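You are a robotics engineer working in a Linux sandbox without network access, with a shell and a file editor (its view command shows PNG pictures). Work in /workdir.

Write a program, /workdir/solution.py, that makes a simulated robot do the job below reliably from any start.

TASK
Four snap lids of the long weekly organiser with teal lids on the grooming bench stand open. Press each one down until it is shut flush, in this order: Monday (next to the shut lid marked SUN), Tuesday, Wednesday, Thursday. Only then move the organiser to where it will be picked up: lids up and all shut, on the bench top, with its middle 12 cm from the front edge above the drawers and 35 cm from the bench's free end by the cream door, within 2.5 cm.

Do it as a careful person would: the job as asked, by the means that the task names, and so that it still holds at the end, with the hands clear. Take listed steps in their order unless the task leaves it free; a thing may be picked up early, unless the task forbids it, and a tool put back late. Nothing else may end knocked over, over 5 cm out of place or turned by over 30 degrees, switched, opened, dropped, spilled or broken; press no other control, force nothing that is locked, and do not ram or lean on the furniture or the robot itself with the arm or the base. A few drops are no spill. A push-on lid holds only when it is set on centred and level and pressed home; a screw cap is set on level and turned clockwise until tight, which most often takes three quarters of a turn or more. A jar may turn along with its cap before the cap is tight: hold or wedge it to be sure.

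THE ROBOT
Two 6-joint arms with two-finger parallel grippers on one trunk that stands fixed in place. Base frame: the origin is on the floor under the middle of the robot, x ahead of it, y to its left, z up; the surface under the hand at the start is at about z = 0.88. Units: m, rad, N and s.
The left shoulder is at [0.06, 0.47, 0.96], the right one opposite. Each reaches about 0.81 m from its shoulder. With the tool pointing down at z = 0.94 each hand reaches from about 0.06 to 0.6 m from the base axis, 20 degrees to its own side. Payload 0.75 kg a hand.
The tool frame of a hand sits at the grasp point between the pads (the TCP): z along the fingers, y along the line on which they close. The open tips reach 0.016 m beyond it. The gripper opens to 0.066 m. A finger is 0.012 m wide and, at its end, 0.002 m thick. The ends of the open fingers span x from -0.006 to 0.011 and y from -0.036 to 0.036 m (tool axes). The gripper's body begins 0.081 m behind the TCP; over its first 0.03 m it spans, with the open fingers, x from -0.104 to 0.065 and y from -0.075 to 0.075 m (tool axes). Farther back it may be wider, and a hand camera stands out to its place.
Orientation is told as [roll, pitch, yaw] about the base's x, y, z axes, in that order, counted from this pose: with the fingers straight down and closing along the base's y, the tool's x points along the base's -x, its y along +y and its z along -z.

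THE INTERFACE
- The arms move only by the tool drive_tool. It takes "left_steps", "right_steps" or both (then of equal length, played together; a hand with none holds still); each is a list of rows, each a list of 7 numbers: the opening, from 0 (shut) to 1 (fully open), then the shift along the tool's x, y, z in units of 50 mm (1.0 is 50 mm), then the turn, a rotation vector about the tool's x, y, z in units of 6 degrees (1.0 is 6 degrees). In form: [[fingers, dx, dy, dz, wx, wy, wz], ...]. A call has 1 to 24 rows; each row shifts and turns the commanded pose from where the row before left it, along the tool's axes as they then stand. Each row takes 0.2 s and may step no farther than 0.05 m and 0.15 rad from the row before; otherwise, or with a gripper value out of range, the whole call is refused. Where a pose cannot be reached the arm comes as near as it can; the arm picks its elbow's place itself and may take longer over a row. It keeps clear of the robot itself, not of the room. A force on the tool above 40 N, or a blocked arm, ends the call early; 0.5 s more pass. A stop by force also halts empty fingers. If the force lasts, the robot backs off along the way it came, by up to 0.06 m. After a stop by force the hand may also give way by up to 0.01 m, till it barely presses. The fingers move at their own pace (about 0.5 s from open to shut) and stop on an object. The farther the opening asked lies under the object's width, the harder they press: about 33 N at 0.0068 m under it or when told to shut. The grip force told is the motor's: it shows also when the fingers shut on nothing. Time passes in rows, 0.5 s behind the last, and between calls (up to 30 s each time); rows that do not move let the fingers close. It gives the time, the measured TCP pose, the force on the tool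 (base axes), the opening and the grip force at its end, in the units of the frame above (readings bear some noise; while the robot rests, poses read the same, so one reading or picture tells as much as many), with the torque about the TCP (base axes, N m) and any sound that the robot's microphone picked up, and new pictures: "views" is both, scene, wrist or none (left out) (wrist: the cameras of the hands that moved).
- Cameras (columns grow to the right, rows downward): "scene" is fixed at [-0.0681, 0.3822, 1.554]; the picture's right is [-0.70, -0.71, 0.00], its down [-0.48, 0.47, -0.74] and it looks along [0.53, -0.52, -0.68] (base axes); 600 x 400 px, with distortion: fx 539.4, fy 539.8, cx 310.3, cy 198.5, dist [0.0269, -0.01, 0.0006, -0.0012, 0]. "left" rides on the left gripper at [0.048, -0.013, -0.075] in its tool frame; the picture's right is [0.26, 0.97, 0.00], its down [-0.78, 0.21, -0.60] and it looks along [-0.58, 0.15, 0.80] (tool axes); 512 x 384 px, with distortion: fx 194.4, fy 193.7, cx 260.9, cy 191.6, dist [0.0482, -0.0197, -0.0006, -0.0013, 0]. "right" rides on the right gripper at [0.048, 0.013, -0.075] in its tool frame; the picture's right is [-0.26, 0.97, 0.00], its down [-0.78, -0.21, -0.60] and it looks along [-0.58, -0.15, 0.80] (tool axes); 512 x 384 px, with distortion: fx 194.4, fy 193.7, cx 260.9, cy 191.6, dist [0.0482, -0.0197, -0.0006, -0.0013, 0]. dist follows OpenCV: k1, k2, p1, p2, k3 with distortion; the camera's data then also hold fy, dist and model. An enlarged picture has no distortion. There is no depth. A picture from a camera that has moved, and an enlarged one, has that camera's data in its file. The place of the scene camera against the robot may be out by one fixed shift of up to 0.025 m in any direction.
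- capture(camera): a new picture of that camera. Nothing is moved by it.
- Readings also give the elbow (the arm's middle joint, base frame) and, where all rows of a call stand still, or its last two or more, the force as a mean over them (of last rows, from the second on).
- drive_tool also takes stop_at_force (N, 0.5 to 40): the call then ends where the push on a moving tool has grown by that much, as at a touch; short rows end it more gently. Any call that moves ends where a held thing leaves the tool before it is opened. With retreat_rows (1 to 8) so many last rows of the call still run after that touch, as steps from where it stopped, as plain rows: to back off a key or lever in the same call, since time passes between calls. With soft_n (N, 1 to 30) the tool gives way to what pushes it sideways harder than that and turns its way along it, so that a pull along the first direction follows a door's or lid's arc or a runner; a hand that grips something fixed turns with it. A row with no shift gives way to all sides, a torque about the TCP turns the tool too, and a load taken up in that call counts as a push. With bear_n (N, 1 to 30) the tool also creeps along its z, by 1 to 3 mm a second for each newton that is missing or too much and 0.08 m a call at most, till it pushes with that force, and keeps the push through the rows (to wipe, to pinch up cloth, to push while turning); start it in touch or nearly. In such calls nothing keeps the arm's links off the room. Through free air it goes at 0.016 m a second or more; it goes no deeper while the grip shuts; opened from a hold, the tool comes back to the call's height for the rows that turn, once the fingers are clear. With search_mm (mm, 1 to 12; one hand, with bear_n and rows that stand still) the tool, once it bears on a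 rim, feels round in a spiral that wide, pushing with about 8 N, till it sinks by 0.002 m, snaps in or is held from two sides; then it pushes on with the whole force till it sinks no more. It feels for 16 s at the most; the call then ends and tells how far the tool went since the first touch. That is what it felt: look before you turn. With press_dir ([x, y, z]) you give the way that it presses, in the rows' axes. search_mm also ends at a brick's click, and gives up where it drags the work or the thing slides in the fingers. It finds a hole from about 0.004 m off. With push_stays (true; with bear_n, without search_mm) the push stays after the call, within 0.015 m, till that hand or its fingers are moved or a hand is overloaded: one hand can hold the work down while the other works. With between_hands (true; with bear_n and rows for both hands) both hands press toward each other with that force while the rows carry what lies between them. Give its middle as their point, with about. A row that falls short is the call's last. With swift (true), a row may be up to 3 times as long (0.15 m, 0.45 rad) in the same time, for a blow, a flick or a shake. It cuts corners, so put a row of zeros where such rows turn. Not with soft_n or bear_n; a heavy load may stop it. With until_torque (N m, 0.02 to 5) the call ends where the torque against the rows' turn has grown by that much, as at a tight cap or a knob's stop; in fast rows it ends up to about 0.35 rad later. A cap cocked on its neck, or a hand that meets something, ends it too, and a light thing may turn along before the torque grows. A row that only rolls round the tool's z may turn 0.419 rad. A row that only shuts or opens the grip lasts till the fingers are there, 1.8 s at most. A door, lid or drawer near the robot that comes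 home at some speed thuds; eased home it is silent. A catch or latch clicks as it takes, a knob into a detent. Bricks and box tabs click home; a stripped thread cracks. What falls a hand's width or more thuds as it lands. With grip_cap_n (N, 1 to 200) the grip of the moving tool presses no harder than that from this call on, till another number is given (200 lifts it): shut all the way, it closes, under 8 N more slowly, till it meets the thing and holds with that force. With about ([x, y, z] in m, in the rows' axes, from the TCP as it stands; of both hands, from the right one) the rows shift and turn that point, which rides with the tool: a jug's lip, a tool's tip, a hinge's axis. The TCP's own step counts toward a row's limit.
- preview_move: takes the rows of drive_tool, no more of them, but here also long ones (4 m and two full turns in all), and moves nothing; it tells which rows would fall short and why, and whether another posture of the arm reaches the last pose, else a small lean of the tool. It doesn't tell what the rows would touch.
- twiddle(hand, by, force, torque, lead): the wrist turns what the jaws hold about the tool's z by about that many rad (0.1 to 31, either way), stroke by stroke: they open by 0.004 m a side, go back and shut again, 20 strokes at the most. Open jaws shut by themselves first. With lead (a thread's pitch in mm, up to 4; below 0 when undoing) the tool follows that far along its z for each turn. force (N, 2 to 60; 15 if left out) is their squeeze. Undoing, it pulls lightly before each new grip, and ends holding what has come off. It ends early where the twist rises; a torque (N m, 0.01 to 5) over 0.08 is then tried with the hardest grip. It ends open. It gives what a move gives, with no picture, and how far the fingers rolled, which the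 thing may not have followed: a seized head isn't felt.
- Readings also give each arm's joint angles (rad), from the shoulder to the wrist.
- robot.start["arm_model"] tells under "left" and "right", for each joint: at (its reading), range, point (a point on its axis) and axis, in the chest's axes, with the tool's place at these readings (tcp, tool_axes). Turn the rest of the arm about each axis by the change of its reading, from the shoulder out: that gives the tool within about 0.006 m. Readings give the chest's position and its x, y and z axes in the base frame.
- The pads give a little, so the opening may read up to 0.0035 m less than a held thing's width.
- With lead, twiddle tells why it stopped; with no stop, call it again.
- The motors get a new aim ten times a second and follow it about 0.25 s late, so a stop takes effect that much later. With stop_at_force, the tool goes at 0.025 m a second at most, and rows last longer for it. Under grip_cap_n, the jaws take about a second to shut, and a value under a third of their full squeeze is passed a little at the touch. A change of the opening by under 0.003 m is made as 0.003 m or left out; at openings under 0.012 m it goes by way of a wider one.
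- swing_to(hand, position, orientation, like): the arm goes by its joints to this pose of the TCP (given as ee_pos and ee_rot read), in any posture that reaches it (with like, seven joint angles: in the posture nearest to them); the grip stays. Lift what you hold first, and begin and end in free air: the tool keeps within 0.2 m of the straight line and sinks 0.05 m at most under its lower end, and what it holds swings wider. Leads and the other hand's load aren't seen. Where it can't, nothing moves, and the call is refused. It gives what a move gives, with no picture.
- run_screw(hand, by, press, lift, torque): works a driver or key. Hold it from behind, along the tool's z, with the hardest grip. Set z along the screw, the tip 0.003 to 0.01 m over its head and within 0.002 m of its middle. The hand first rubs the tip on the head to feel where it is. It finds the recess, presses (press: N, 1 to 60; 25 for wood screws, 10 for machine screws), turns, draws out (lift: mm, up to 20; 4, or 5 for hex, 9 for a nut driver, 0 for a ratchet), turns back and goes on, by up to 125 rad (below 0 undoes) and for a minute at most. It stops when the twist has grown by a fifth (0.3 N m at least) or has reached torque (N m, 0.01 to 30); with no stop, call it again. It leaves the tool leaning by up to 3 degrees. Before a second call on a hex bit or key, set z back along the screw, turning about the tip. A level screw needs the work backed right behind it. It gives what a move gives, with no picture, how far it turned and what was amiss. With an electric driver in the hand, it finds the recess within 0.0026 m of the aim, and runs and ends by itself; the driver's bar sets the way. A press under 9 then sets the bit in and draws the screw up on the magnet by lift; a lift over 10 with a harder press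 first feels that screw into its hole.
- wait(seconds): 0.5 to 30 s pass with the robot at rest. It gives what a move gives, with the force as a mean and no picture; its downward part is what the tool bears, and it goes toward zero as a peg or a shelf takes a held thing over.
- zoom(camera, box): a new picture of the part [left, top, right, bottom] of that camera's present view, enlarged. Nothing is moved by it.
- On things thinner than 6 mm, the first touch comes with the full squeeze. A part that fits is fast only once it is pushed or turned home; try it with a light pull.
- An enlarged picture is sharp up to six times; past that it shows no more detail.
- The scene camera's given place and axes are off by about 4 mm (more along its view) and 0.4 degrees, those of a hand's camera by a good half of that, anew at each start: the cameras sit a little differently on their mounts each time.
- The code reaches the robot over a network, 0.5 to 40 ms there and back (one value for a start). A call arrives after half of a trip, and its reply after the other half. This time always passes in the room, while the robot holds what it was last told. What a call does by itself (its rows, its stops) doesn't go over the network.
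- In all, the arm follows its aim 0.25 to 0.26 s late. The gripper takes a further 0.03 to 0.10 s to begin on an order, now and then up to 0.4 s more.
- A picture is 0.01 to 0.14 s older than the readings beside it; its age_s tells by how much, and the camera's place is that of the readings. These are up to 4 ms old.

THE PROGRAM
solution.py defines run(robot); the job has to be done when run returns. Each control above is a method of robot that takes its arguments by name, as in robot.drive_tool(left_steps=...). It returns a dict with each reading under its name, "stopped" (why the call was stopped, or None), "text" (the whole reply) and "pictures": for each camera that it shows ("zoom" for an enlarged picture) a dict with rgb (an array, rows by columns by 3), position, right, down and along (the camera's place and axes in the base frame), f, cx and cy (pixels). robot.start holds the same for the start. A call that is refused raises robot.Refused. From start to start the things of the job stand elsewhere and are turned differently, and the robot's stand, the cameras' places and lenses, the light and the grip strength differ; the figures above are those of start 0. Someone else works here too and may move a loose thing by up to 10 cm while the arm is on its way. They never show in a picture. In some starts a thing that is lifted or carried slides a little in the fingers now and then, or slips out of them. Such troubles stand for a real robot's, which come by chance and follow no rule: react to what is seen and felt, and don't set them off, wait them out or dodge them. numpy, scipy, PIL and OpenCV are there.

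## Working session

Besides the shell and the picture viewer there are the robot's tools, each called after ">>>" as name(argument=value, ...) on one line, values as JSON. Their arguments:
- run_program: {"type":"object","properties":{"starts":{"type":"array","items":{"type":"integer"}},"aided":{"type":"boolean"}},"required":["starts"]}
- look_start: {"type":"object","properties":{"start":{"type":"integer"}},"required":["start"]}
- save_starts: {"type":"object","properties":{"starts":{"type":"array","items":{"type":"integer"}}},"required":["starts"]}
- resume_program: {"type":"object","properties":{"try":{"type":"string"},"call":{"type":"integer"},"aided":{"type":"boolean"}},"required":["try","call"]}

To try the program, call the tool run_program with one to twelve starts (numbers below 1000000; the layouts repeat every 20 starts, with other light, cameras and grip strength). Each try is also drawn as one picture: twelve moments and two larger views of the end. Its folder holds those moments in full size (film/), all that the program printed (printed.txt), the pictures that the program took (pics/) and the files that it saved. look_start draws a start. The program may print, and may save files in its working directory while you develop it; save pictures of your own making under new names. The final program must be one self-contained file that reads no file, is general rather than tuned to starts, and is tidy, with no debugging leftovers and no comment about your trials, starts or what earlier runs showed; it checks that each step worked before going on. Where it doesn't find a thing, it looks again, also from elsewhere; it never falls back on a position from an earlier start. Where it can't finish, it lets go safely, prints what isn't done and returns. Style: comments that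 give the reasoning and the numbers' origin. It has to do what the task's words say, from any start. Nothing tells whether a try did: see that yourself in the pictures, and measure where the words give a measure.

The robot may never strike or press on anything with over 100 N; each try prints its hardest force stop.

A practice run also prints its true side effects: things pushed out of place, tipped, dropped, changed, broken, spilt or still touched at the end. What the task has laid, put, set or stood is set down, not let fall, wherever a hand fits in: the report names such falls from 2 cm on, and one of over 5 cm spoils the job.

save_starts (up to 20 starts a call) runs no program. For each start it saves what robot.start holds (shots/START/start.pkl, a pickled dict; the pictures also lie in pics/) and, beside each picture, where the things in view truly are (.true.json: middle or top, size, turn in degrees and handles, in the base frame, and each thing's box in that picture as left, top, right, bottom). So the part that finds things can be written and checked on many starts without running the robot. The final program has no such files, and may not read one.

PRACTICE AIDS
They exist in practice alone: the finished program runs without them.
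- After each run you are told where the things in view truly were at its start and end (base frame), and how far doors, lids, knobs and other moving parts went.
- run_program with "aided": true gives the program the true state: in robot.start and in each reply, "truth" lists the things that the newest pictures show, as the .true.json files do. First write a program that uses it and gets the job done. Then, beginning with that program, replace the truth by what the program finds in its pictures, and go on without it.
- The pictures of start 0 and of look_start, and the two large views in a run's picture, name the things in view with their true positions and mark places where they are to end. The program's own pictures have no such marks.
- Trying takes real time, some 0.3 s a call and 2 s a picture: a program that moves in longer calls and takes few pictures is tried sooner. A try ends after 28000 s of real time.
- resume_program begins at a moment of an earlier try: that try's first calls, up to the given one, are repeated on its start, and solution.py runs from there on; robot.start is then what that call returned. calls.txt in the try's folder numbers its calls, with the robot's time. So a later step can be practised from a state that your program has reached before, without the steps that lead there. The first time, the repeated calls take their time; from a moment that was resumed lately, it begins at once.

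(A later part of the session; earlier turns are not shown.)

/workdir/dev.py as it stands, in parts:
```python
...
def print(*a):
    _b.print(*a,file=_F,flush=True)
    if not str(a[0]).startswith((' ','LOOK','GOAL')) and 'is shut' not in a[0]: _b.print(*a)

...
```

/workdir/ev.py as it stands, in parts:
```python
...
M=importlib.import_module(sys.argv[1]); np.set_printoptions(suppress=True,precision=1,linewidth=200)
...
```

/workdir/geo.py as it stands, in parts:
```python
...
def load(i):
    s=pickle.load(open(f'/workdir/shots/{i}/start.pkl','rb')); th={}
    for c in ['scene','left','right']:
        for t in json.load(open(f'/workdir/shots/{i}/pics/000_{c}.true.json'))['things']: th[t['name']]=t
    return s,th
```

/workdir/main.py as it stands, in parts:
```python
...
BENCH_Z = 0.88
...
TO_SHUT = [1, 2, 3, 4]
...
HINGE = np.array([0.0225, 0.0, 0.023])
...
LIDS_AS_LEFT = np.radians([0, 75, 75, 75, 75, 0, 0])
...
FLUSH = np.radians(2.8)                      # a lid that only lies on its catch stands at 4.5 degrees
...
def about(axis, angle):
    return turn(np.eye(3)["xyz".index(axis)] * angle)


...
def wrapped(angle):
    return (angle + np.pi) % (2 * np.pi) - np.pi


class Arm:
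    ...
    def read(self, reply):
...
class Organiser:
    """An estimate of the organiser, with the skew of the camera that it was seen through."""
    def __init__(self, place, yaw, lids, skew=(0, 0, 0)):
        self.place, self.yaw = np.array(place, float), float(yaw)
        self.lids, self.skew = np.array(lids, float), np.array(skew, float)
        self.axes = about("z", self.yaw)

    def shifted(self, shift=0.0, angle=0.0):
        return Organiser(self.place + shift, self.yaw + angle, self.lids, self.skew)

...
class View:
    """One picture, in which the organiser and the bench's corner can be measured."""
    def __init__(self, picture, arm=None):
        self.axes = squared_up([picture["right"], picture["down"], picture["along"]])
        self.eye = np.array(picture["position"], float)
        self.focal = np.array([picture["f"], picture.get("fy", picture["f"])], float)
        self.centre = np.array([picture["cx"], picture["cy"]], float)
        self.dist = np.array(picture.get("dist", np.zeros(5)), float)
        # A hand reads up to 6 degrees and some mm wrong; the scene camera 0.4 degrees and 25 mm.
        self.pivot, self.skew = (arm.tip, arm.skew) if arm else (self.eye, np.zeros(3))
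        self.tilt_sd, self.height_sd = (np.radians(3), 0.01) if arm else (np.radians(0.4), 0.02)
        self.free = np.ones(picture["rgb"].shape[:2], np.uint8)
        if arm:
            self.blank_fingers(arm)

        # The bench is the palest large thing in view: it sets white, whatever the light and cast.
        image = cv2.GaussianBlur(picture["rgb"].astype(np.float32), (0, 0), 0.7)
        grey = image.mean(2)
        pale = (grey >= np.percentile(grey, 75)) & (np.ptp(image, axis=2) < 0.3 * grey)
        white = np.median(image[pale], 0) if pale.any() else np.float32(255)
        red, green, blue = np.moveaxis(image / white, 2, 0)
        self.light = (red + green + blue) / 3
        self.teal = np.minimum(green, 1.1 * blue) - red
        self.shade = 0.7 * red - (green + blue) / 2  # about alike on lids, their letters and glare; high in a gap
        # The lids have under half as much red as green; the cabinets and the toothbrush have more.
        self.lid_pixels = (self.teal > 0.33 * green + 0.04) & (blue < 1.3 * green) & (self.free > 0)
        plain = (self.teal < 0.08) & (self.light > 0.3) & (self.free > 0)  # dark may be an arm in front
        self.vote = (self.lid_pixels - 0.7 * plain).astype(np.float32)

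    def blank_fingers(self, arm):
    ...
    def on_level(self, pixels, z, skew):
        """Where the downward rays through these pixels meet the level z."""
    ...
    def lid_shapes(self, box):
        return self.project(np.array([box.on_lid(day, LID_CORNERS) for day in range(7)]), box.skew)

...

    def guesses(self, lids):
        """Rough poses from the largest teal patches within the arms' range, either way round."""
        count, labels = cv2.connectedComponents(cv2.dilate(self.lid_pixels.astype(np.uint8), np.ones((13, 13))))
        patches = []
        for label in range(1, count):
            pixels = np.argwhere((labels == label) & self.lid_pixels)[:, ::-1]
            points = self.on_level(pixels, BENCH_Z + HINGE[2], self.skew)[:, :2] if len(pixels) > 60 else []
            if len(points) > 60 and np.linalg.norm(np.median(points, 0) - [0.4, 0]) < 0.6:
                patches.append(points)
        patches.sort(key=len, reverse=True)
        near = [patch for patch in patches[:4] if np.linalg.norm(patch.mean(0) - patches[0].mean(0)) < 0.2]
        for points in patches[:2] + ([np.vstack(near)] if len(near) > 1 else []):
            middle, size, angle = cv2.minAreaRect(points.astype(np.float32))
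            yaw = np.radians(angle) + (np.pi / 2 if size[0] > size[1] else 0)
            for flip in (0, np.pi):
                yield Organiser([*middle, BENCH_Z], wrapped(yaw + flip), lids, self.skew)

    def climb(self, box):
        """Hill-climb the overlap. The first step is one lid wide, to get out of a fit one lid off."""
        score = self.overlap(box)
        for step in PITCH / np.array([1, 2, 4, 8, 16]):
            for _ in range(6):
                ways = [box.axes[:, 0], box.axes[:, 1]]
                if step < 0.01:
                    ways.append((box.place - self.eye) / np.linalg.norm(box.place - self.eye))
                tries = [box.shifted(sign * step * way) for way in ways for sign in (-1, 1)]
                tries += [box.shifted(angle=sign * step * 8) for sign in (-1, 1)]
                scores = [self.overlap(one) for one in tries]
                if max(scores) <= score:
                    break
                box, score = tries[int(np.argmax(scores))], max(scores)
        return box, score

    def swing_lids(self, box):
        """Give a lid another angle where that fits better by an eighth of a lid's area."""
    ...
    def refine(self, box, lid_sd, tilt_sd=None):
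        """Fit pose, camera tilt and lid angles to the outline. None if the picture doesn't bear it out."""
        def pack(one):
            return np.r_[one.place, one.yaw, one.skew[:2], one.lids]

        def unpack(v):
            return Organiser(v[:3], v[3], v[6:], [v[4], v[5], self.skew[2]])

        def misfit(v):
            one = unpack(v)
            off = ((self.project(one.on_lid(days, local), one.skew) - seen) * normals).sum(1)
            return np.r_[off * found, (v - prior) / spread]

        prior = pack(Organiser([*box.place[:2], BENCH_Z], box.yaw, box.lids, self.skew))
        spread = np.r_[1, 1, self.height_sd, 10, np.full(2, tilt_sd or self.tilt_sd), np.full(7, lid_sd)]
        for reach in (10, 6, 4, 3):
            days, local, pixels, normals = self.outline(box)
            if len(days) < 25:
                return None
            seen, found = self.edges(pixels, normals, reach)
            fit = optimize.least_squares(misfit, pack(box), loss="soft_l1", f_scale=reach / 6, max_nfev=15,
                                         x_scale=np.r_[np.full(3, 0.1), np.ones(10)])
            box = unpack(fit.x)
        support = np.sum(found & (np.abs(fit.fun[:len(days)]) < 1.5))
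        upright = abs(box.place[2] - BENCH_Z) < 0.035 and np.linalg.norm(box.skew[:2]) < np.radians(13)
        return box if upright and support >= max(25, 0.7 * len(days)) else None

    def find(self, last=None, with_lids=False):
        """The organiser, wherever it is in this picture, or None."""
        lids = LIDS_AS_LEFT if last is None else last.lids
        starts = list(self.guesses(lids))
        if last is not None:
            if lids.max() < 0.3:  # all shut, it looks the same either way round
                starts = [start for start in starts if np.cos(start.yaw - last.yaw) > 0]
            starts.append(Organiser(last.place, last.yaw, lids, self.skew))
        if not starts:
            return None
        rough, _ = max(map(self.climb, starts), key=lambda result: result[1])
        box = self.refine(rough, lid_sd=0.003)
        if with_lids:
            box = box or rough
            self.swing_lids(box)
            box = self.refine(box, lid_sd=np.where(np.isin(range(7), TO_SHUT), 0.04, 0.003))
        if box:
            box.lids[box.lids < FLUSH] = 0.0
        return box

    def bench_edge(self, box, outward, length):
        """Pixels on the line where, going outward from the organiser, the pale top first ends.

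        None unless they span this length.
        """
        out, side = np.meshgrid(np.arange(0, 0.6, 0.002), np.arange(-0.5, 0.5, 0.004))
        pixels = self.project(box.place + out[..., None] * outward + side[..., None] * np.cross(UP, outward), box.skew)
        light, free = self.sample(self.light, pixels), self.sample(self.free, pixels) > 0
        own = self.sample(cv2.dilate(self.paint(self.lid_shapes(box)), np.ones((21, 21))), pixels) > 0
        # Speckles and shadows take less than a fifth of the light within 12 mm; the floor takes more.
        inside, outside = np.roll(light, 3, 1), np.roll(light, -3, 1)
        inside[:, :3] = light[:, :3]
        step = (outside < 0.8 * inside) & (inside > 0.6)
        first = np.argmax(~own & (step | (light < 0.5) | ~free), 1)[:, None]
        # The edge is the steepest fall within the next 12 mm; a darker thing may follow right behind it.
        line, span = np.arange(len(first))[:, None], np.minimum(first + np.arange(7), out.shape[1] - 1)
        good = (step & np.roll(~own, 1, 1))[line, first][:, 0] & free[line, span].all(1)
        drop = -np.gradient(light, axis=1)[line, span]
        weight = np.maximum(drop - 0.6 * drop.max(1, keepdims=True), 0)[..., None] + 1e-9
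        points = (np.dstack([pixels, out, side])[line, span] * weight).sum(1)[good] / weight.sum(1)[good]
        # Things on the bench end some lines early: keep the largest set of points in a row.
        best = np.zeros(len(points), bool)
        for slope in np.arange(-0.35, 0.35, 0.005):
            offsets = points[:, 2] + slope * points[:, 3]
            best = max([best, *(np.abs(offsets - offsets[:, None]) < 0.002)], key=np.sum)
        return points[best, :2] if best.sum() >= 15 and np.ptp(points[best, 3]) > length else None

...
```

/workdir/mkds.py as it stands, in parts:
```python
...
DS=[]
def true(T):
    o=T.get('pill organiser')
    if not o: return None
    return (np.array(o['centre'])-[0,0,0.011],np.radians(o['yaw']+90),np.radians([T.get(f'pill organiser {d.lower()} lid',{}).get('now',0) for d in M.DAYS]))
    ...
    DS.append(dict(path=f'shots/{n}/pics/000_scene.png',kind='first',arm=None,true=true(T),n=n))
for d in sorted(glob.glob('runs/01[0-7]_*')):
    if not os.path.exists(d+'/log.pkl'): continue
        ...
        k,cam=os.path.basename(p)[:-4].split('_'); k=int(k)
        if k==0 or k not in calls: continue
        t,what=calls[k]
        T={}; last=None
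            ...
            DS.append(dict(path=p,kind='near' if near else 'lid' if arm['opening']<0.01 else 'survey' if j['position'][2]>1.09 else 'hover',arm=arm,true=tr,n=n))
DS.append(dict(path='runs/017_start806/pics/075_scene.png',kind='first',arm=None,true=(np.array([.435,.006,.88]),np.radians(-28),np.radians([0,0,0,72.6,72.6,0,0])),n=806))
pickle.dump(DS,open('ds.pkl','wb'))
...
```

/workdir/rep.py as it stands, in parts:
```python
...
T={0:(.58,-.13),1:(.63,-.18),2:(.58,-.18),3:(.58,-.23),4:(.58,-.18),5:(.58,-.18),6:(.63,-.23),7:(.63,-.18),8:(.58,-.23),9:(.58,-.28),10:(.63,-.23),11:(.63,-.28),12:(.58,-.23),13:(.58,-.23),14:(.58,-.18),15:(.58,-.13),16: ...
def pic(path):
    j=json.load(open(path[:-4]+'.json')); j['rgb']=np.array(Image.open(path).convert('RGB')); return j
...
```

```bash
cd /workdir && export OMP_NUM_THREADS=1 && sed -i 's/t,what=calls\[k\]/t,what=calls[k+1]/; s/if k==0 or k not in calls/if k==0 or k+1 not in calls/' mkds.py && python mkds.py && python ev.py main first none; time python ev.py main scene,lid,survey,hover true,stale 2>&1 | tee ev_old.txt
```

```text
Counter({'lid': 344, 'hover': 281, 'scene': 187, 'first': 101, 'near': 77, 'survey': 70})
first none {'ok': 99, 'none': 1, 'WRONG': 1} sd [8.1 7.2 5.3 0.4] t 0.19
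   WRONG 1059 runs/017_start806/pics/075_scene.png [ 64.1 110.1  17.6 179.6   0.    0.    0.    0.    0.    0.    0. ]
   none [42]
scene true {'none': 29, 'ok': 80, 'WRONG': 78} sd [12.8 11.1 12.9  0.7] t 0.18
   WRONG 113 runs/010_start0/pics/082_scene.png [ 42.3 170.2 -12.6  -0.5   0.    0.    0.    0.    0.    0.    0. ]
   WRONG 129 runs/010_start1/pics/077_scene.png [49.3 66.8 -9.9  3.8  0.   0.   0.   0.   0.   0.   0. ]
   WRONG 130 runs/010_start1/pics/079_scene.png [52.1 69.4 -7.1  4.1  0.   0.   0.   0.   0.   0.   0. ]
   WRONG 144 runs/010_start6/pics/089_scene.png [ 30.2 163.5 -15.3   2.6   0.    0.    0.    0.    0.    0.    0. ]
   WRONG 146 runs/010_start6/pics/091_scene.png [ 30.8 164.1 -13.    2.8   0.    0.    0.    0.    0.    0.    0. ]
   WRONG 162 runs/011_start10/pics/071_scene.png [91.  83.4  1.6  4.5  0.   0.   0.   0.   0.   0.   0. ]
   WRONG 169 runs/011_start10/pics/096_scene.png [-78.6  -7.8 -16.7  -4.5   0.    0.    0.    0.    0.    0.    0. ]
   WRONG 171 runs/011_start10/pics/100_scene.png [-78.6  -7.   -9.3  -4.4   0.    0.    0.    0.    0.    0.    0. ]
   WRONG 173 runs/011_start10/pics/103_scene.png [-78.3 -10.3  -3.7  -4.6   0.    0.    0.    0.    0.    0.    0. ]
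   WRONG 191 runs/011_start11/pics/071_scene.png [ 41.  108.1  10.5   0.9   0.    0.    0.    0.    0.    0.    0. ]
   WRONG 193 runs/011_start11/pics/074_scene.png [ 41.1 107.2  13.6   0.9   0.    0.    0.    0.    0.    0.    0. ]
   WRONG 233 runs/011_start2/pics/082_scene.png [ 51.7 112.3   0.    0.5   0.    0.    0.    0.    0.    0.    0. ]
   none [101, 178, 212, 214, 240, 275, 342, 344, 358, 364, 377, 380, 413, 422, 435, 459, 479, 510, 603, 631, 648, 663, 734, 791, 860, 863, 886, 914, 953]
scene stale {'none': 29, 'ok': 80, 'WRONG': 78} sd [12.8 11.1 12.9  0.7] t 0.18
   WRONG 113 runs/010_start0/pics/082_scene.png [ 42.3 170.2 -12.6  -0.5   0.    0.    0.    0.    0.    0.    0. ]
   WRONG 129 runs/010_start1/pics/077_scene.png [49.3 66.8 -9.9  3.8  0.   0.   0.   0.   0.   0.   0. ]
   WRONG 130 runs/010_start1/pics/079_scene.png [52.1 69.4 -7.1  4.1  0.   0.   0.   0.   0.   0.   0. ]
   WRONG 144 runs/010_start6/pics/089_scene.png [ 30.2 163.5 -15.3   2.6   0.    0.    0.    0.    0.    0.    0. ]
   WRONG 146 runs/010_start6/pics/091_scene.png [ 30.8 164.1 -13.    2.8   0.    0.    0.    0.    0.    0.    0. ]
   WRONG 162 runs/011_start10/pics/071_scene.png [91.  83.4  1.6  4.5  0.   0.   0.   0.   0.   0.   0. ]
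   WRONG 169 runs/011_start10/pics/096_scene.png [-78.6  -7.8 -16.7  -4.5   0.    0.    0.    0.    0.    0.    0. ]
   WRONG 171 runs/011_start10/pics/100_scene.png [-78.6  -7.   -9.3  -4.4   0.    0.    0.    0.    0.    0.    0. ]
   WRONG 173 runs/011_start10/pics/103_scene.png [-78.3 -10.3  -3.7  -4.6   0.    0.    0.    0.    0.    0.    0. ]
   WRONG 191 runs/011_start11/pics/071_scene.png [ 41.  108.1  10.5   0.9   0.    0.    0.    0.    0.    0.    0. ]
   WRONG 193 runs/011_start11/pics/074_scene.png [ 41.1 107.2  13.6   0.9   0.    0.    0.    0.    0.    0.    0. ]
   WRONG 233 runs/011_start2/pics/082_scene.png [ 51.7 112.3   0.    0.5   0.    0.    0.    0.    0.    0.    0. ]
   none [101, 178, 212, 214, 240, 275, 342, 344, 358, 364, 377, 380, 413, 422, 435, 459, 479, 510, 603, 631, 648, 663, 734, 791, 860, 863, 886, 914, 953]
lid true {'ok': 176, 'WRONG': 144, 'none': 24} sd [5.3 9.9 4.7 0.9] t 0.32
   WRONG 107 runs/010_start0/pics/038_left.png [-10.3  -3.4  -0.4 179.8   0.    0.    0.    0.    1.5   0.    0. ]
   WRONG 109 runs/010_start0/pics/042_left.png [-5.3 -4.1 -1.4  0.   0.   0.   0.  70.8 -0.5  0.   0. ]
   WRONG 110 runs/010_start0/pics/059_left.png [ 1.9  3.6  1.   0.   0.   0.   0.   0.  73.   0.   0. ]
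   WRONG 111 runs/010_start0/pics/062_left.png [-20.3   4.4 -28.8  -0.1   0.    0.    0.    0.   73.1   0.    0. ]
   WRONG 120 runs/010_start1/pics/027_right.png [-1.5 -6.9 -3.5 -1.4  0.   0.  71.6 -0.2 -0.3  0.   0. ]
   WRONG 122 runs/010_start1/pics/042_right.png [ 4.2 -8.  -2.7 -0.4  0.   0.   0.  73.  -1.9  0.   0. ]
   WRONG 123 runs/010_start1/pics/045_right.png [ 2.9 -6.2 -0.3 -0.5  0.   0.   0.  74.6 -0.3  0.   0. ]
   WRONG 125 runs/010_start1/pics/057_right.png [ 5.2 -8.1 -2.5  0.7  0.   0.   0.   0.  72.9  0.   0. ]
   WRONG 140 runs/010_start6/pics/039_left.png [-2.3  7.5 -2.   0.1  0.   0.   0.  70.5 -0.5  0.   0. ]
   WRONG 141 runs/010_start6/pics/069_right.png [ 3.7  4.4  2.1 -1.2  0.   0.   0.   0.  73.2  0.   0. ]
   WRONG 143 runs/010_start6/pics/071_right.png [-0.5  5.9 -0.7 -1.6  0.   0.   0.   0.  74.1  0.   0. ]
   WRONG 150 runs/011_start10/pics/010_right.png [-8.1 31.8 15.8 -0.3  0.   0.  -0.3 -0.3 -0.6  0.   0. ]
   none [133, 147, 156, 174, 182, 225, 241, 312, 362, 384, 406, 485, 488, 530, 632, 682, 702, 758, 761, 836, 839, 864, 975, 1010]
lid stale {'ok': 166, 'WRONG': 151, 'none': 27} sd [ 5.4 10.   4.8  0.9] t 0.33
   WRONG 107 runs/010_start0/pics/038_left.png [-10.3  -3.4  -0.4 179.8   0.    0.    0.    0.    1.5   0.    0. ]
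   WRONG 109 runs/010_start0/pics/042_left.png [-5.3 -4.1 -1.4  0.   0.   0.   0.  70.8 -0.5  0.   0. ]
   WRONG 110 runs/010_start0/pics/059_left.png [ 1.9  3.6  1.   0.   0.   0.   0.   0.  73.   0.   0. ]
   WRONG 111 runs/010_start0/pics/062_left.png [-20.3   4.4 -28.8  -0.1   0.    0.    0.    0.   73.1   0.    0. ]
   WRONG 118 runs/010_start1/pics/025_right.png [ -6.  -10.1  -2.  179.2   0.    0.  116.7   0.    0.    0.    0. ]
   WRONG 122 runs/010_start1/pics/042_right.png [ 4.2 -8.  -2.7 -0.4  0.   0.   0.  73.  -1.9  0.   0. ]
   WRONG 123 runs/010_start1/pics/045_right.png [ 2.9 -6.2 -0.3 -0.5  0.   0.   0.  74.6 -0.3  0.   0. ]
   WRONG 125 runs/010_start1/pics/057_right.png [ 5.2 -8.1 -2.5  0.7  0.   0.   0.   0.  72.9  0.   0. ]
   WRONG 133 runs/010_start6/pics/008_left.png [-1.2  4.5 -2.9 -2.4  0.  70.7  0.1  0.  -0.1  0.   0. ]
   WRONG 140 runs/010_start6/pics/039_left.png [-2.3  7.5 -2.   0.1  0.   0.   0.  70.5 -0.5  0.   0. ]
   WRONG 141 runs/010_start6/pics/069_right.png [ 3.7  4.4  2.1 -1.1  0.   0.   0.   0.  73.2  0.   0. ]
   WRONG 143 runs/010_start6/pics/071_right.png [-0.5  5.9 -0.7 -1.6  0.   0.   0.   0.  74.1  0.   0. ]
   none [147, 156, 174, 179, 182, 219, 225, 241, 312, 381, 384, 406, 488, 530, 607, 632, 682, 758, 761, 836, 839, 859, 864, 975, 1000, 1010, 1036]
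survey true {'WRONG': 49, 'ok': 14, 'none': 7} sd [8.6 8.  5.7 1.2] t 0.15
   WRONG 128 runs/010_start1/pics/077_right.png [58.4 56.1 -1.1  4.4  0.   0.   0.   0.   0.   0.   0. ]
   WRONG 170 runs/011_start10/pics/100_right.png [-60.8 -11.7  -7.3  -4.8   0.    0.    0.    0.    0.    0.    0. ]
   WRONG 190 runs/011_start11/pics/071_right.png [ 25.3 101.4  -1.    1.1   0.    0.    0.    0.    0.    0.    0. ]
   WRONG 211 runs/011_start12/pics/075_right.png [ 64.3 116.7 -12.8   2.5   0.    0.    0.    0.    0.    0.    0. ]
   WRONG 232 runs/011_start2/pics/082_right.png [ 53.5 110.7   1.    0.6   0.    0.    0.    0.    0.    0.    0. ]
   WRONG 272 runs/011_start4/pics/072_right.png [ 38.8 116.   -7.2   5.8   0.    0.    0.    0.    0.    0.    0. ]
   WRONG 283 runs/011_start4/pics/103_right.png [-37.9  -9.2  -3.8  -0.5   0.    0.    0.    0.    0.    0.    0. ]
   WRONG 294 runs/011_start4/pics/133_right.png [70.4  7.9 -0.5 12.8  0.   0.   0.   0.   0.   0.   0. ]
   WRONG 314 runs/011_start4/pics/191_right.png [73.   9.2 -3.4 12.   0.   0.   0.   0.   0.   0.   0. ]
   WRONG 323 runs/011_start4/pics/219_right.png [-85.9  -8.7 -10.1 -10.    0.    0.    0.    0.    0.    0.    0. ]
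   WRONG 341 runs/011_start5/pics/075_right.png [ 50.5 125.8 -16.1   4.7   0.    0.    0.    0.    0.    0.    0. ]
   WRONG 408 runs/012_start14/pics/083_right.png [ 50.4  -2.  -18.1  -1.    0.    0.    0.    0.    0.    0.    0. ]
   none [804, 807, 840, 982, 986, 987, 1028]
survey stale {'WRONG': 49, 'ok': 15, 'none': 6} sd [8.3 7.7 5.6 1.1] t 0.15
   WRONG 128 runs/010_start1/pics/077_right.png [58.4 56.1 -1.1  4.4  0.   0.   0.   0.   0.   0.   0. ]
   WRONG 170 runs/011_start10/pics/100_right.png [-60.8 -11.7  -7.3  -4.8   0.    0.    0.    0.    0.    0.    0. ]
   WRONG 190 runs/011_start11/pics/071_right.png [ 25.3 101.4  -1.    1.1   0.    0.    0.    0.    0.    0.    0. ]
   WRONG 211 runs/011_start12/pics/075_right.png [ 64.3 116.7 -12.8   2.5   0.    0.    0.    0.    0.    0.    0. ]
   WRONG 232 runs/011_start2/pics/082_right.png [ 53.5 110.7   1.    0.6   0.    0.    0.    0.    0.    0.    0. ]
   WRONG 272 runs/011_start4/pics/072_right.png [ 38.8 116.   -7.2   5.8   0.    0.    0.    0.    0.    0.    0. ]
   WRONG 283 runs/011_start4/pics/103_right.png [-37.9  -9.2  -3.8  -0.5   0.    0.    0.    0.    0.    0.    0. ]
   WRONG 294 runs/011_start4/pics/133_right.png [62.4  7.7 -6.4 12.8  0.   0.   0.   0.   0.   0.   0. ]
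   WRONG 314 runs/011_start4/pics/191_right.png [73.   9.2 -3.5 12.   0.   0.   0.   0.   0.   0.   0. ]
   WRONG 323 runs/011_start4/pics/219_right.png [-85.9  -8.7 -10.1 -10.    0.    0.    0.    0.    0.    0.    0. ]
   WRONG 341 runs/011_start5/pics/075_right.png [ 50.5 125.8 -16.1   4.7   0.    0.    0.    0.    0.    0.    0. ]
   WRONG 408 runs/012_start14/pics/083_right.png [ 50.4  -2.  -18.1  -1.    0.    0.    0.    0.    0.    0.    0. ]
   none [804, 840, 982, 986, 987, 1028]
hover true {'WRONG': 153, 'ok': 116, 'none': 12} sd [8.4 7.5 7.2 1.4] t 0.17
   WRONG 114 runs/010_start0/pics/087_right.png [ 15.8 175.8   1.4  -0.5   0.    0.    0.    0.    0.    0.    0. ]
   WRONG 127 runs/010_start1/pics/072_right.png [ 56.2  50.  -18.2   1.9   0.    0.    0.    0.    0.    0.    0. ]
   WRONG 145 runs/010_start6/pics/091_right.png [ 47.6 158.8  -0.2   2.7   0.    0.    0.    0.    0.    0.    0. ]
   WRONG 161 runs/011_start10/pics/071_right.png [106.1  78.7  -5.3   4.5   0.    0.    0.    0.    0.    0.    0. ]
   WRONG 163 runs/011_start10/pics/074_right.png [105.5  76.8  -5.3   4.3   0.    0.    0.    0.    0.    0.    0. ]
   WRONG 164 runs/011_start10/pics/080_right.png [94.5 91.3  4.1  5.   0.   0.   0.   0.   0.   0.   0. ]
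   WRONG 165 runs/011_start10/pics/083_right.png [ 3.5 92.7 12.5  2.5  0.   0.   0.   0.   0.   0.   0. ]
   WRONG 168 runs/011_start10/pics/096_right.png [-49.6  -4.3  -2.8  -5.5   0.    0.    0.    0.    0.    0.    0. ]
   WRONG 172 runs/011_start10/pics/103_right.png [-63.3  -8.9  -4.4  -4.6   0.    0.    0.    0.    0.    0.    0. ]
   WRONG 176 runs/011_start10/pics/114_right.png [  3.3 -30.2  17.2   0.7   0.    0.    0.    0.    0.    0.    0. ]
   WRONG 189 runs/011_start11/pics/067_right.png [28.2 -6.1 -9.9  0.8  0.   0.   0.   0.   0.   0.   0. ]
   WRONG 192 runs/011_start11/pics/074_right.png [ 26.1 100.3   1.5   0.9   0.    0.    0.    0.    0.    0.    0. ]
   none [175, 231, 307, 378, 423, 533, 742, 745, 747, 750, 1019, 1052]
hover stale {'WRONG': 151, 'ok': 118, 'none': 12} sd [8.6 7.4 7.3 1.4] t 0.17
   WRONG 114 runs/010_start0/pics/087_right.png [ 15.8 175.8   1.4  -0.5   0.    0.    0.    0.    0.    0.    0. ]
   WRONG 127 runs/010_start1/pics/072_right.png [ 56.2  50.  -18.2   1.9   0.    0.    0.    0.    0.    0.    0. ]
   WRONG 145 runs/010_start6/pics/091_right.png [ 47.6 158.8  -0.2   2.7   0.    0.    0.    0.    0.    0.    0. ]
   WRONG 161 runs/011_start10/pics/071_right.png [106.1  78.7  -5.3   4.5   0.    0.    0.    0.    0.    0.    0. ]
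   WRONG 163 runs/011_start10/pics/074_right.png [105.5  76.8  -5.3   4.3   0.    0.    0.    0.    0.    0.    0. ]
   WRONG 164 runs/011_start10/pics/080_right.png [94.5 91.3  4.1  5.   0.   0.   0.   0.   0.   0.   0. ]
   WRONG 165 runs/011_start10/pics/083_right.png [ 3.5 92.7 12.5  2.5  0.   0.   0.   0.   0.   0.   0. ]
   WRONG 168 runs/011_start10/pics/096_right.png [-49.6  -4.3  -2.8  -5.5   0.    0.    0.    0.    0.    0.    0. ]
   WRONG 172 runs/011_start10/pics/103_right.png [-63.3  -8.9  -4.4  -4.6   0.    0.    0.    0.    0.    0.    0. ]
   WRONG 189 runs/011_start11/pics/067_right.png [28.2 -6.1 -9.9  0.8  0.   0.   0.   0.   0.   0.   0. ]
   WRONG 192 runs/011_start11/pics/074_right.png [ 26.1 100.3   1.5   0.9   0.    0.    0.    0.    0.    0.    0. ]
   WRONG 195 runs/011_start11/pics/082_right.png [ -4.8 105.9  12.5  -0.1   0.    0.    0.    0.    0.    0.    0. ]
   none [175, 231, 307, 378, 423, 533, 742, 745, 747, 750, 1019, 1052]
real	3m34.754s
user	6m52.417s
sys	0m0.773s
```

```bash
cd /workdir && export OMP_NUM_THREADS=1 && python - <<'E'
s=open('mkds.py').read()
a=s.index("    calls={"); b=s.index("DS.append(dict(path='runs/017")
s=s[:a]+'''    T={}; rows=[]
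    for side,r,sk in L:
        for x in r.get('truth') or []: T[x['name']]=x
        R=Rotation.from_euler('xyz',r[side+'_ee_rot']).as_matrix()@M.DOWN; tcp=np.array(r[side+'_ee_pos'])
        if side+'_mean force' in r:
            rows.append((side,tcp+R@[.048,.013 if side=='right' else -.013,-.075],dict(tip=tcp+R@M.TIP,tcp_now=tcp,rot_read=R,opening=r[side+'_opening'],skew=sk),true(T),'pictures' in r['text']))
    at=0
    for p in sorted(glob.glob(d+'/pics/*_left.png')+glob.glob(d+'/pics/*_right.png')):
        k,cam=os.path.basename(p)[:-4].split('_')
        if k=='000': continue
        j=json.load(open(p[:-4]+'.json'))
        m=[i for i in range(at,len(rows)) if rows[i][0]==cam and rows[i][4] and np.linalg.norm(rows[i][1]-j['position'])<0.009]
        if not m or m[0]>at+3: continue
        at=m[0]+1; _,_,arm,tr,_=rows[m[0]]
        near=arm['opening']<0.01 and arm['tip'][2]<0.99 and (M.about('z',-tr[1])@(arm['tip']-tr[0]))[0]>0.02
        DS.append(dict(path=p,kind='near' if near else 'lid' if arm['opening']<0.01 else 'survey' if j['position'][2]>1.09 else 'hover',arm=arm,true=tr,n=n))
        sp=p.replace('_'+cam,'_scene')
        if os.path.exists(sp): DS.append(dict(path=sp,kind='scene',arm=None,true=tr,n=n))
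'''+s[b:]
s=s.replace("01[0-7]_*","01[2-7]_*")
open('mkds.py','w').write(s)
E
python mkds.py; python - <<'E'
import pickle
L=pickle.load(open('/workdir/runs/017_start806/log.pkl','rb'))
print(L[7][1]['text'][-300:]); print('---'); print(L[6][1]['text'][-300:])
E
python ev.py main scene,hover true
```

```text
Counter({'first': 101})
.0661
right_grasp_force: 0.0
right_joint angles: [-0.234, -0.433, 0.0, 1.883, 0.014, 1.693, -0.234]
right_elbow: [-0.0101, -0.4529, 1.2572]
left joints allow a turn about the tool's z of: [4.014, -1.92]
chest position: [0.0, -0.0, 0.96]
chest axes: [[1.0, 0.0, 0.0], [0.0, 1.0, 0.0], [0.0, 0.0, 1.0]]
---
.0661
right_grasp_force: 0.1
right_joint angles: [-0.234, -0.433, 0.0, 1.883, 0.014, 1.693, -0.234]
right_elbow: [-0.0101, -0.4529, 1.2572]
left joints allow a turn about the tool's z of: [4.014, -1.92]
chest position: [0.0, -0.0, 0.96]
chest axes: [[1.0, 0.0, 0.0], [0.0, 1.0, 0.0], [0.0, 0.0, 1.0]]Traceback (most recent call last):
  File "/workdir/ev.py", line 30, in <module>
    print(kind,mode,dict(collections.Counter(r[0] for r in R)),'sd',E[:,:4].std(0),'t %.2f'%np.mean([r[2] for r in R]))
                                                                    ~^^^^^^
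IndexError: too many indices for array: array is 1-dimensional, but 2 were indexed
```

```bash
cd /workdir && export OMP_NUM_THREADS=1 && sed -i "s/,'pictures' in r\['text'\]))/,True))/; s/m\[0\]>at+3/m[0]>at+6/" mkds.py && python mkds.py && python ev.py main scene,hover true
```

```text
Counter({'lid': 265, 'scene': 184, 'survey': 144, 'hover': 141, 'near': 106, 'first': 101})
scene true {'none': 27, 'ok': 154, 'WRONG': 3} sd [13.4 10.2 13.4  0.4] t 0.16
   WRONG 279 runs/012_start19/pics/075_scene.png [ 20.6 109.7  -3.1  -4.1   0.    0.    0.    0.    0.    0.    0. ]
   WRONG 437 runs/014_start209/pics/067_scene.png [ 26.8  43.1 -26.7  -0.1   0.    0.    0.    0.    0.    0.    0. ]
   WRONG 886 runs/017_start806/pics/071_scene.png [ 64.  109.7  16.1 179.7   0.    0.    0.    0.    0.    0.    0. ]
   none [101, 117, 121, 143, 152, 172, 184, 204, 231, 275, 289, 386, 424, 441, 445, 447, 461, 472, 550, 630, 701, 703, 732, 767, 796, 811, 822]
hover true {'ok': 136, 'none': 4, 'WRONG': 1} sd [2.2 3.6 5.5 1. ] t 0.17
   WRONG 931 runs/017_start816/pics/079_right.png [  2.5 -30.2  -0.9   0.8   0.    0.    0.    0.    0.    0.    0. ]
   none [561, 563, 565, 567]
```

```bash
cd /workdir && export OMP_NUM_THREADS=1 && python ev.py main lid,survey true,stale; python ev.py main hover,scene stale
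cat > show.py <<'E'
import pickle,sys,importlib,types,numpy as np,cv2,rep
from PIL import Image
M=importlib.import_module(sys.argv[1]); DS=pickle.load(open('ds.pkl','rb')); ims=[]
for i in eval(sys.argv[2]):
    d=DS[i]; arm=d['arm'] and types.SimpleNamespace(**d['arm']); p=rep.pic(d['path']); v=M.View(p,arm)
    im=p['rgb'].copy(); m=np.dstack([v.lid_pixels*255,(v.teal>0.1)*160,np.clip(v.teal*500,0,255)]).astype(np.uint8)
    cv2.putText(im,str(i),(5,25),0,0.8,(255,0,0),2)
    ims.append(np.hstack([cv2.resize(im,(450,300)),cv2.resize(m,(450,300))]))
if len(ims)%2: ims.append(ims[0]*0)
Image.fromarray(np.vstack([np.hstack(ims[i:i+2]) for i in range(0,len(ims),2)])).save('v.png')
E
python show.py main '[42,279,437,886,931,561,101,117]'
```

```text
lid true {'ok': 265} sd [4.6 7.5 4.  1.1] t 0.34
lid stale {'ok': 264, 'WRONG': 1} sd [4.6 7.5 4.  1.1] t 0.32
   WRONG 782 runs/015_start718/pics/077_right.png [  -3.7  -15.6  -11.4 -179.9    0.     0.    65.     0.     0.     0.     0. ]
survey true {'ok': 141, 'WRONG': 3} sd [4.9 5.6 5.6 1.4] t 0.12
   WRONG 640 runs/015_start703/pics/119_right.png [29.2 24.9  0.3 -1.8  0.   0.   0.   0.   0.   0.   0. ]
   WRONG 645 runs/015_start703/pics/128_right.png [37.2 54.9 -2.1  0.5  0.   0.   0.   0.   0.   0.   0. ]
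   WRONG 649 runs/015_start703/pics/137_right.png [34.7 61.3 -8.1  0.4  0.   0.   0.   0.   0.   0.   0. ]
survey stale {'ok': 140, 'WRONG': 4} sd [4.9 5.6 5.6 1.4] t 0.13
   WRONG 640 runs/015_start703/pics/119_right.png [29.2 24.9  0.3 -1.8  0.   0.   0.   0.   0.   0.   0. ]
   WRONG 645 runs/015_start703/pics/128_right.png [37.2 54.9 -2.1  0.5  0.   0.   0.   0.   0.   0.   0. ]
   WRONG 649 runs/015_start703/pics/137_right.png [34.7 61.3 -8.1  0.4  0.   0.   0.   0.   0.   0.   0. ]
   WRONG 651 runs/015_start703/pics/141_right.png [52.5 77.6 -3.1  0.5  0.   0.   0.   0.   0.   0.   0. ]
hover stale {'ok': 134, 'none': 5, 'WRONG': 2} sd [2.2 3.8 5.4 1. ] t 0.16
   WRONG 594 runs/015_start700/pics/177_left.png [ 2.5 30.4 13.5  0.5  0.   0.   0.   0.   0.   0.   0. ]
   WRONG 682 runs/015_start707/pics/091_right.png [ -0.7 -31.1   1.6   0.5   0.    0.    0.    0.    0.    0.    0. ]
   none [561, 563, 565, 567, 780]
scene stale {'none': 26, 'ok': 154, 'WRONG': 4} sd [13.4 10.3 13.5  0.4] t 0.16
   WRONG 279 runs/012_start19/pics/075_scene.png [ 20.6 109.7  -3.1  -4.1   0.    0.    0.    0.    0.    0.    0. ]
   WRONG 437 runs/014_start209/pics/067_scene.png [ 26.8  43.1 -26.7  -0.1   0.    0.    0.    0.    0.    0.    0. ]
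   WRONG 441 runs/014_start209/pics/074_scene.png [ 28.3  36.6 -16.2   0.2   0.    0.    0.    0.    0.    0.    0. ]
   WRONG 886 runs/017_start806/pics/071_scene.png [ 64.  109.7  16.1 179.7   0.    0.    0.    0.    0.    0.    0. ]
   none [101, 117, 121, 143, 152, 172, 184, 204, 231, 275, 289, 386, 424, 445, 447, 461, 472, 550, 630, 701, 703, 732, 767, 796, 811, 822]
```

View /workdir/v.png

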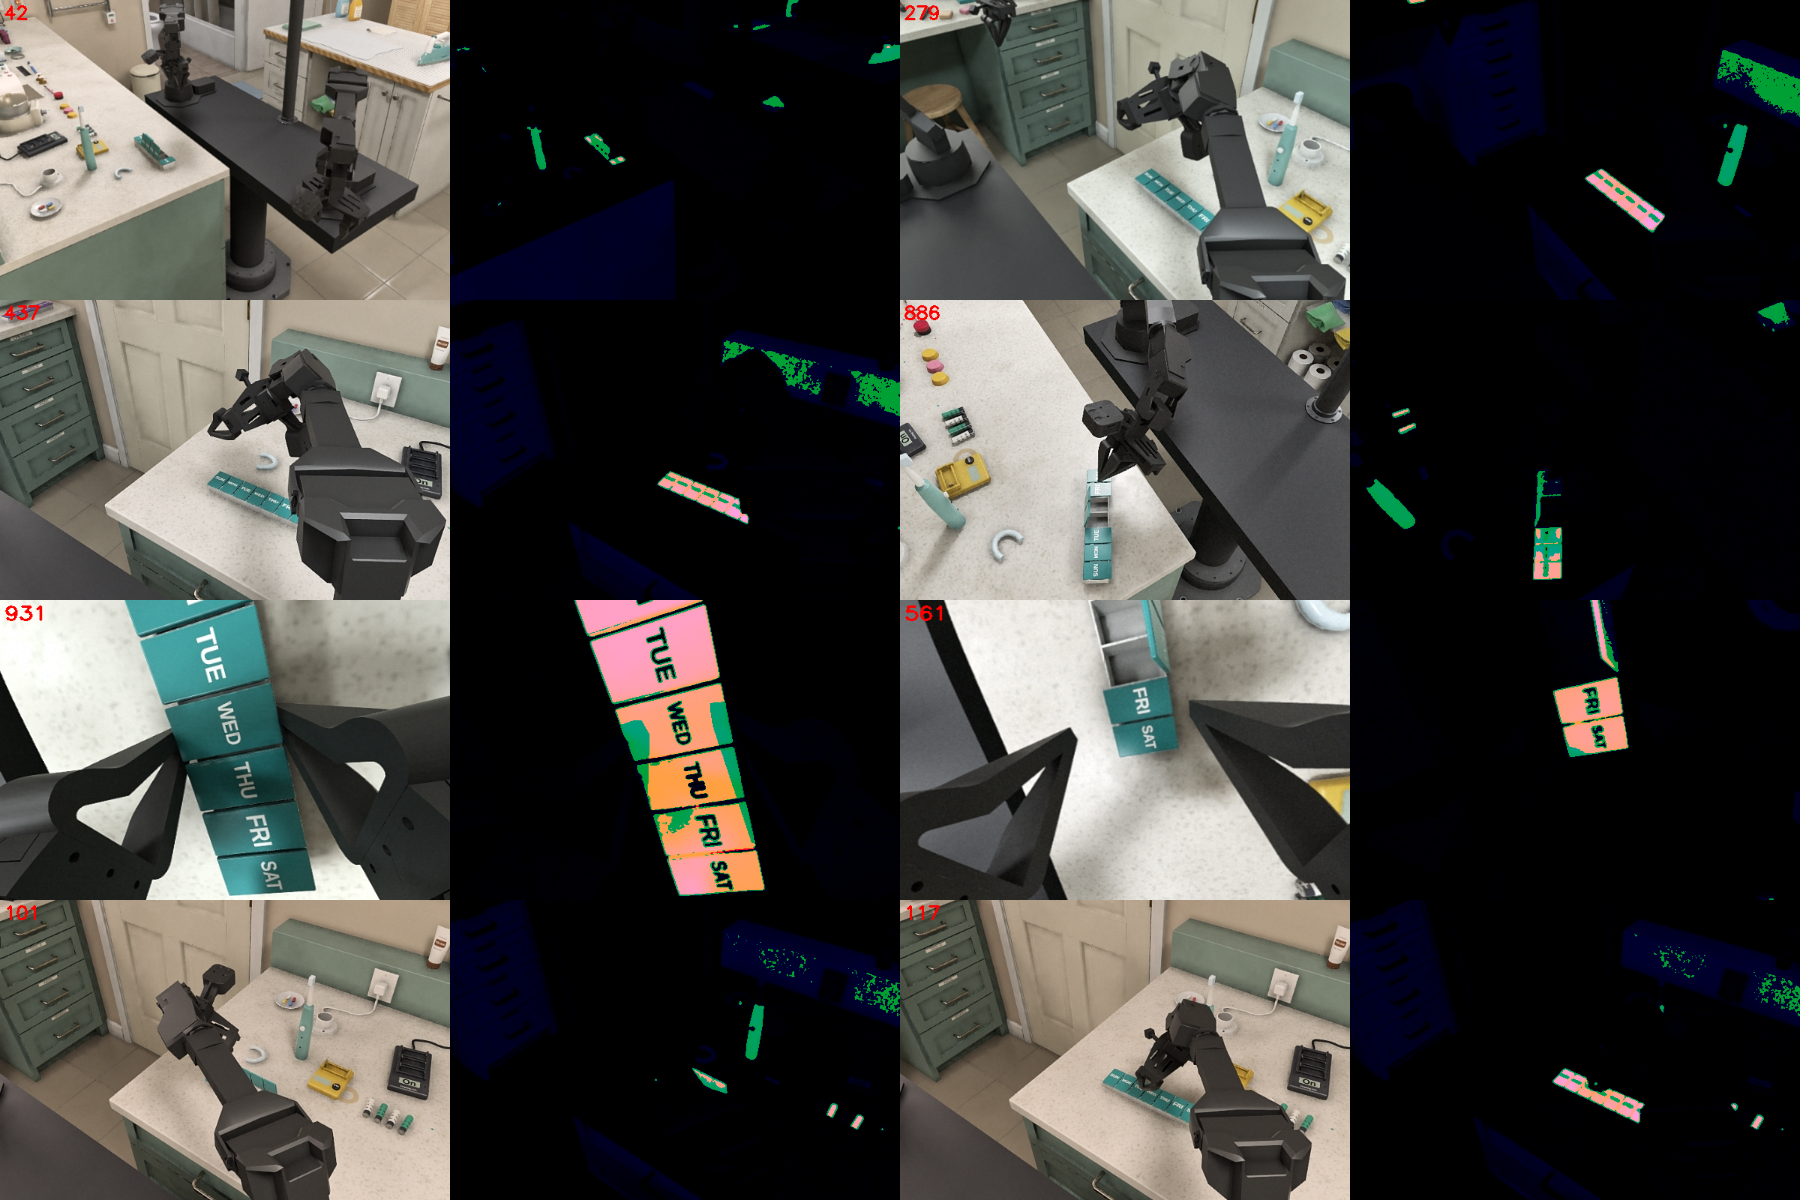

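```bash
cd /workdir && export OMP_NUM_THREADS=1 && python - <<'E'
s=open('main.py').read()
def rep(a,b):
    global s
    assert s.count(a)==1,(s.count(a),a)
    s=s.replace(a,b)
rep('''        # The lids have under half as much red as green; the cabinets and the toothbrush have more.
        self.lid_pixels = (self.teal > 0.33 * green + 0.04) & (blue < 1.3 * green) & (self.free > 0)
        plain = (self.teal < 0.08) & (self.light > 0.3) & (self.free > 0)  # dark may be an arm in front
        self.vote = (self.lid_pixels - 0.7 * plain).astype(np.float32)
''','''        # The lids have under half as much red as green. In glare they are only as teal as the toothbrush.
        tinted = (blue < 1.3 * green) & (self.free > 0)
        self.deep, self.faint = tinted & (self.teal > 0.33 * green + 0.04), tinted & (self.teal > 0.1)
        against = np.where(self.light > 0.3, -0.7, 0)  # dark may be an arm in front
        self.vote = np.where(self.deep, 1, np.clip((self.teal - 0.06) / 0.08, against, 0.5) * self.free)
''')
a=s.index("    def guesses("); b=s.index("    def climb(")
s=s[:a]+'''    def patches(self, mask):
        """A mask's three largest patches within the arms' range, and their near union, as points at lid height."""
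        count, labels = cv2.connectedComponents(cv2.dilate(mask.astype(np.uint8), np.ones((13, 13))))
        found = []
        for label in range(1, count):
            pixels = np.argwhere((labels == label) & mask)[:, ::-1]
            points = self.on_level(pixels, BENCH_Z + HINGE[2], self.skew)[:, :2] if len(pixels) > 60 else []
            if len(points) > 60 and np.linalg.norm(np.median(points, 0) - [0.4, 0]) < 0.6:
                found.append(points)
        found = sorted(found, key=len, reverse=True)[:3]
        near = [patch for patch in found if np.linalg.norm(patch.mean(0) - found[0].mean(0)) < 0.2]
        return found + ([np.vstack(near)] if len(near) > 1 else [])

    def guesses(self, lids):
        """Rough poses from the teal patches, either way round."""
        for points in self.patches(self.deep) + self.patches(self.faint):
            middle, size, angle = cv2.minAreaRect(points.astype(np.float32))
            yaw = np.radians(angle) + (np.pi / 2 if size[0] > size[1] else 0)
            for flip in (0, np.pi):
                yield Organiser([*middle, BENCH_Z], wrapped(yaw + flip), lids, self.skew)

'''+s[b:]
rep('''        support = np.sum(found & (np.abs(fit.fun[:len(days)]) < 1.5))
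        upright = abs(box.place[2] - BENCH_Z) < 0.035 and np.linalg.norm(box.skew[:2]) < np.radians(13)
        return box if upright and support >= max(25, 0.7 * len(days)) else None
''','''        support = np.sum(found & (np.abs(fit.fun[:len(days)]) < 1.5))
        box.merit = support - (len(days) - support)
        upright = abs(box.place[2] - BENCH_Z) < 0.035 and np.linalg.norm(box.skew[:2]) < np.radians(13)
        return box if upright and support >= max(25, 0.7 * len(days)) else None
''')
rep('''        self.axes = about("z", self.yaw)

    def shifted''','''        self.axes = about("z", self.yaw)
        self.merit = 0  # points of its outline that the picture bears out, less those that it doesn't

    def shifted''')
a=s.index("    def find(self"); b=s.index("    def bench_edge(")
s=s[:a]+'''    def fit(self, rough, with_lids):
        """Refine a rough pose; with_lids also measures the lids' angles."""
        box = self.refine(rough, lid_sd=0.003)
        if with_lids:
            box = box or rough
            self.swing_lids(box)
            box = self.refine(box, lid_sd=np.where(np.isin(range(7), TO_SHUT), 0.04, 0.003))
        if box:
            box.lids[box.lids < FLUSH] = 0.0
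        return box

    def find(self, last=None, with_lids=False):
        """The organiser, wherever it is in this picture, or None."""
        lids = LIDS_AS_LEFT if last is None else last.lids
        starts = list(self.guesses(lids))
        if last is not None:
            if np.count_nonzero(lids) < len(TO_SHUT):  # the more are shut, the more alike it looks either way round
                starts = [start for start in starts if np.cos(start.yaw - last.yaw) > 0]
            starts.append(Organiser(last.place, last.yaw, lids, self.skew))
        roughs = []
        for rough, score in sorted(map(self.climb, starts), key=lambda result: -result[1]):
            if score > 0 and not any(np.abs(self.lid_shapes(rough) - self.lid_shapes(one)).max() < 6 for one in roughs):
                roughs.append(rough)
        fits = [self.fit(rough, with_lids) for rough in roughs[:4]]
        return max(filter(None, fits), key=lambda box: box.merit, default=None)

'''+s[b:]
open('main.py','w').write(s)
E
sed -i 's/v.lid_pixels/v.deep/' show.py
python ev.py main first,scene none,stale
```

```text
first none {'ok': 101} sd [8.2 7.2 5.7 0.4] t 0.48
first stale {'ok': 101} sd [8.2 7.2 5.7 0.4] t 0.50
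scene none {'none': 24, 'ok': 158, 'WRONG': 2} sd [13.4 10.5 13.4  0.4] t 0.27
   WRONG 279 runs/012_start19/pics/075_scene.png [ 20.6 109.7  -3.2  -4.1   0.    0.    0.    0.    0.    0.    0. ]
   WRONG 437 runs/014_start209/pics/067_scene.png [ 26.8  43.1 -26.7  -0.1   0.    0.    0.    0.    0.    0.    0. ]
   none [101, 117, 121, 143, 152, 172, 184, 204, 231, 275, 289, 386, 424, 445, 447, 461, 472, 701, 703, 732, 767, 796, 811, 822]
scene stale {'none': 24, 'ok': 158, 'WRONG': 2} sd [13.4 10.5 13.5  0.4] t 0.31
   WRONG 279 runs/012_start19/pics/075_scene.png [ 20.6 109.7  -3.2  -4.1   0.    0.    0.    0.    0.    0.    0. ]
   WRONG 437 runs/014_start209/pics/067_scene.png [ 26.8  43.1 -26.7  -0.1   0.    0.    0.    0.    0.    0.    0. ]
   none [101, 117, 121, 143, 152, 172, 184, 204, 231, 275, 289, 386, 424, 445, 447, 461, 472, 701, 703, 732, 767, 796, 811, 822]
```

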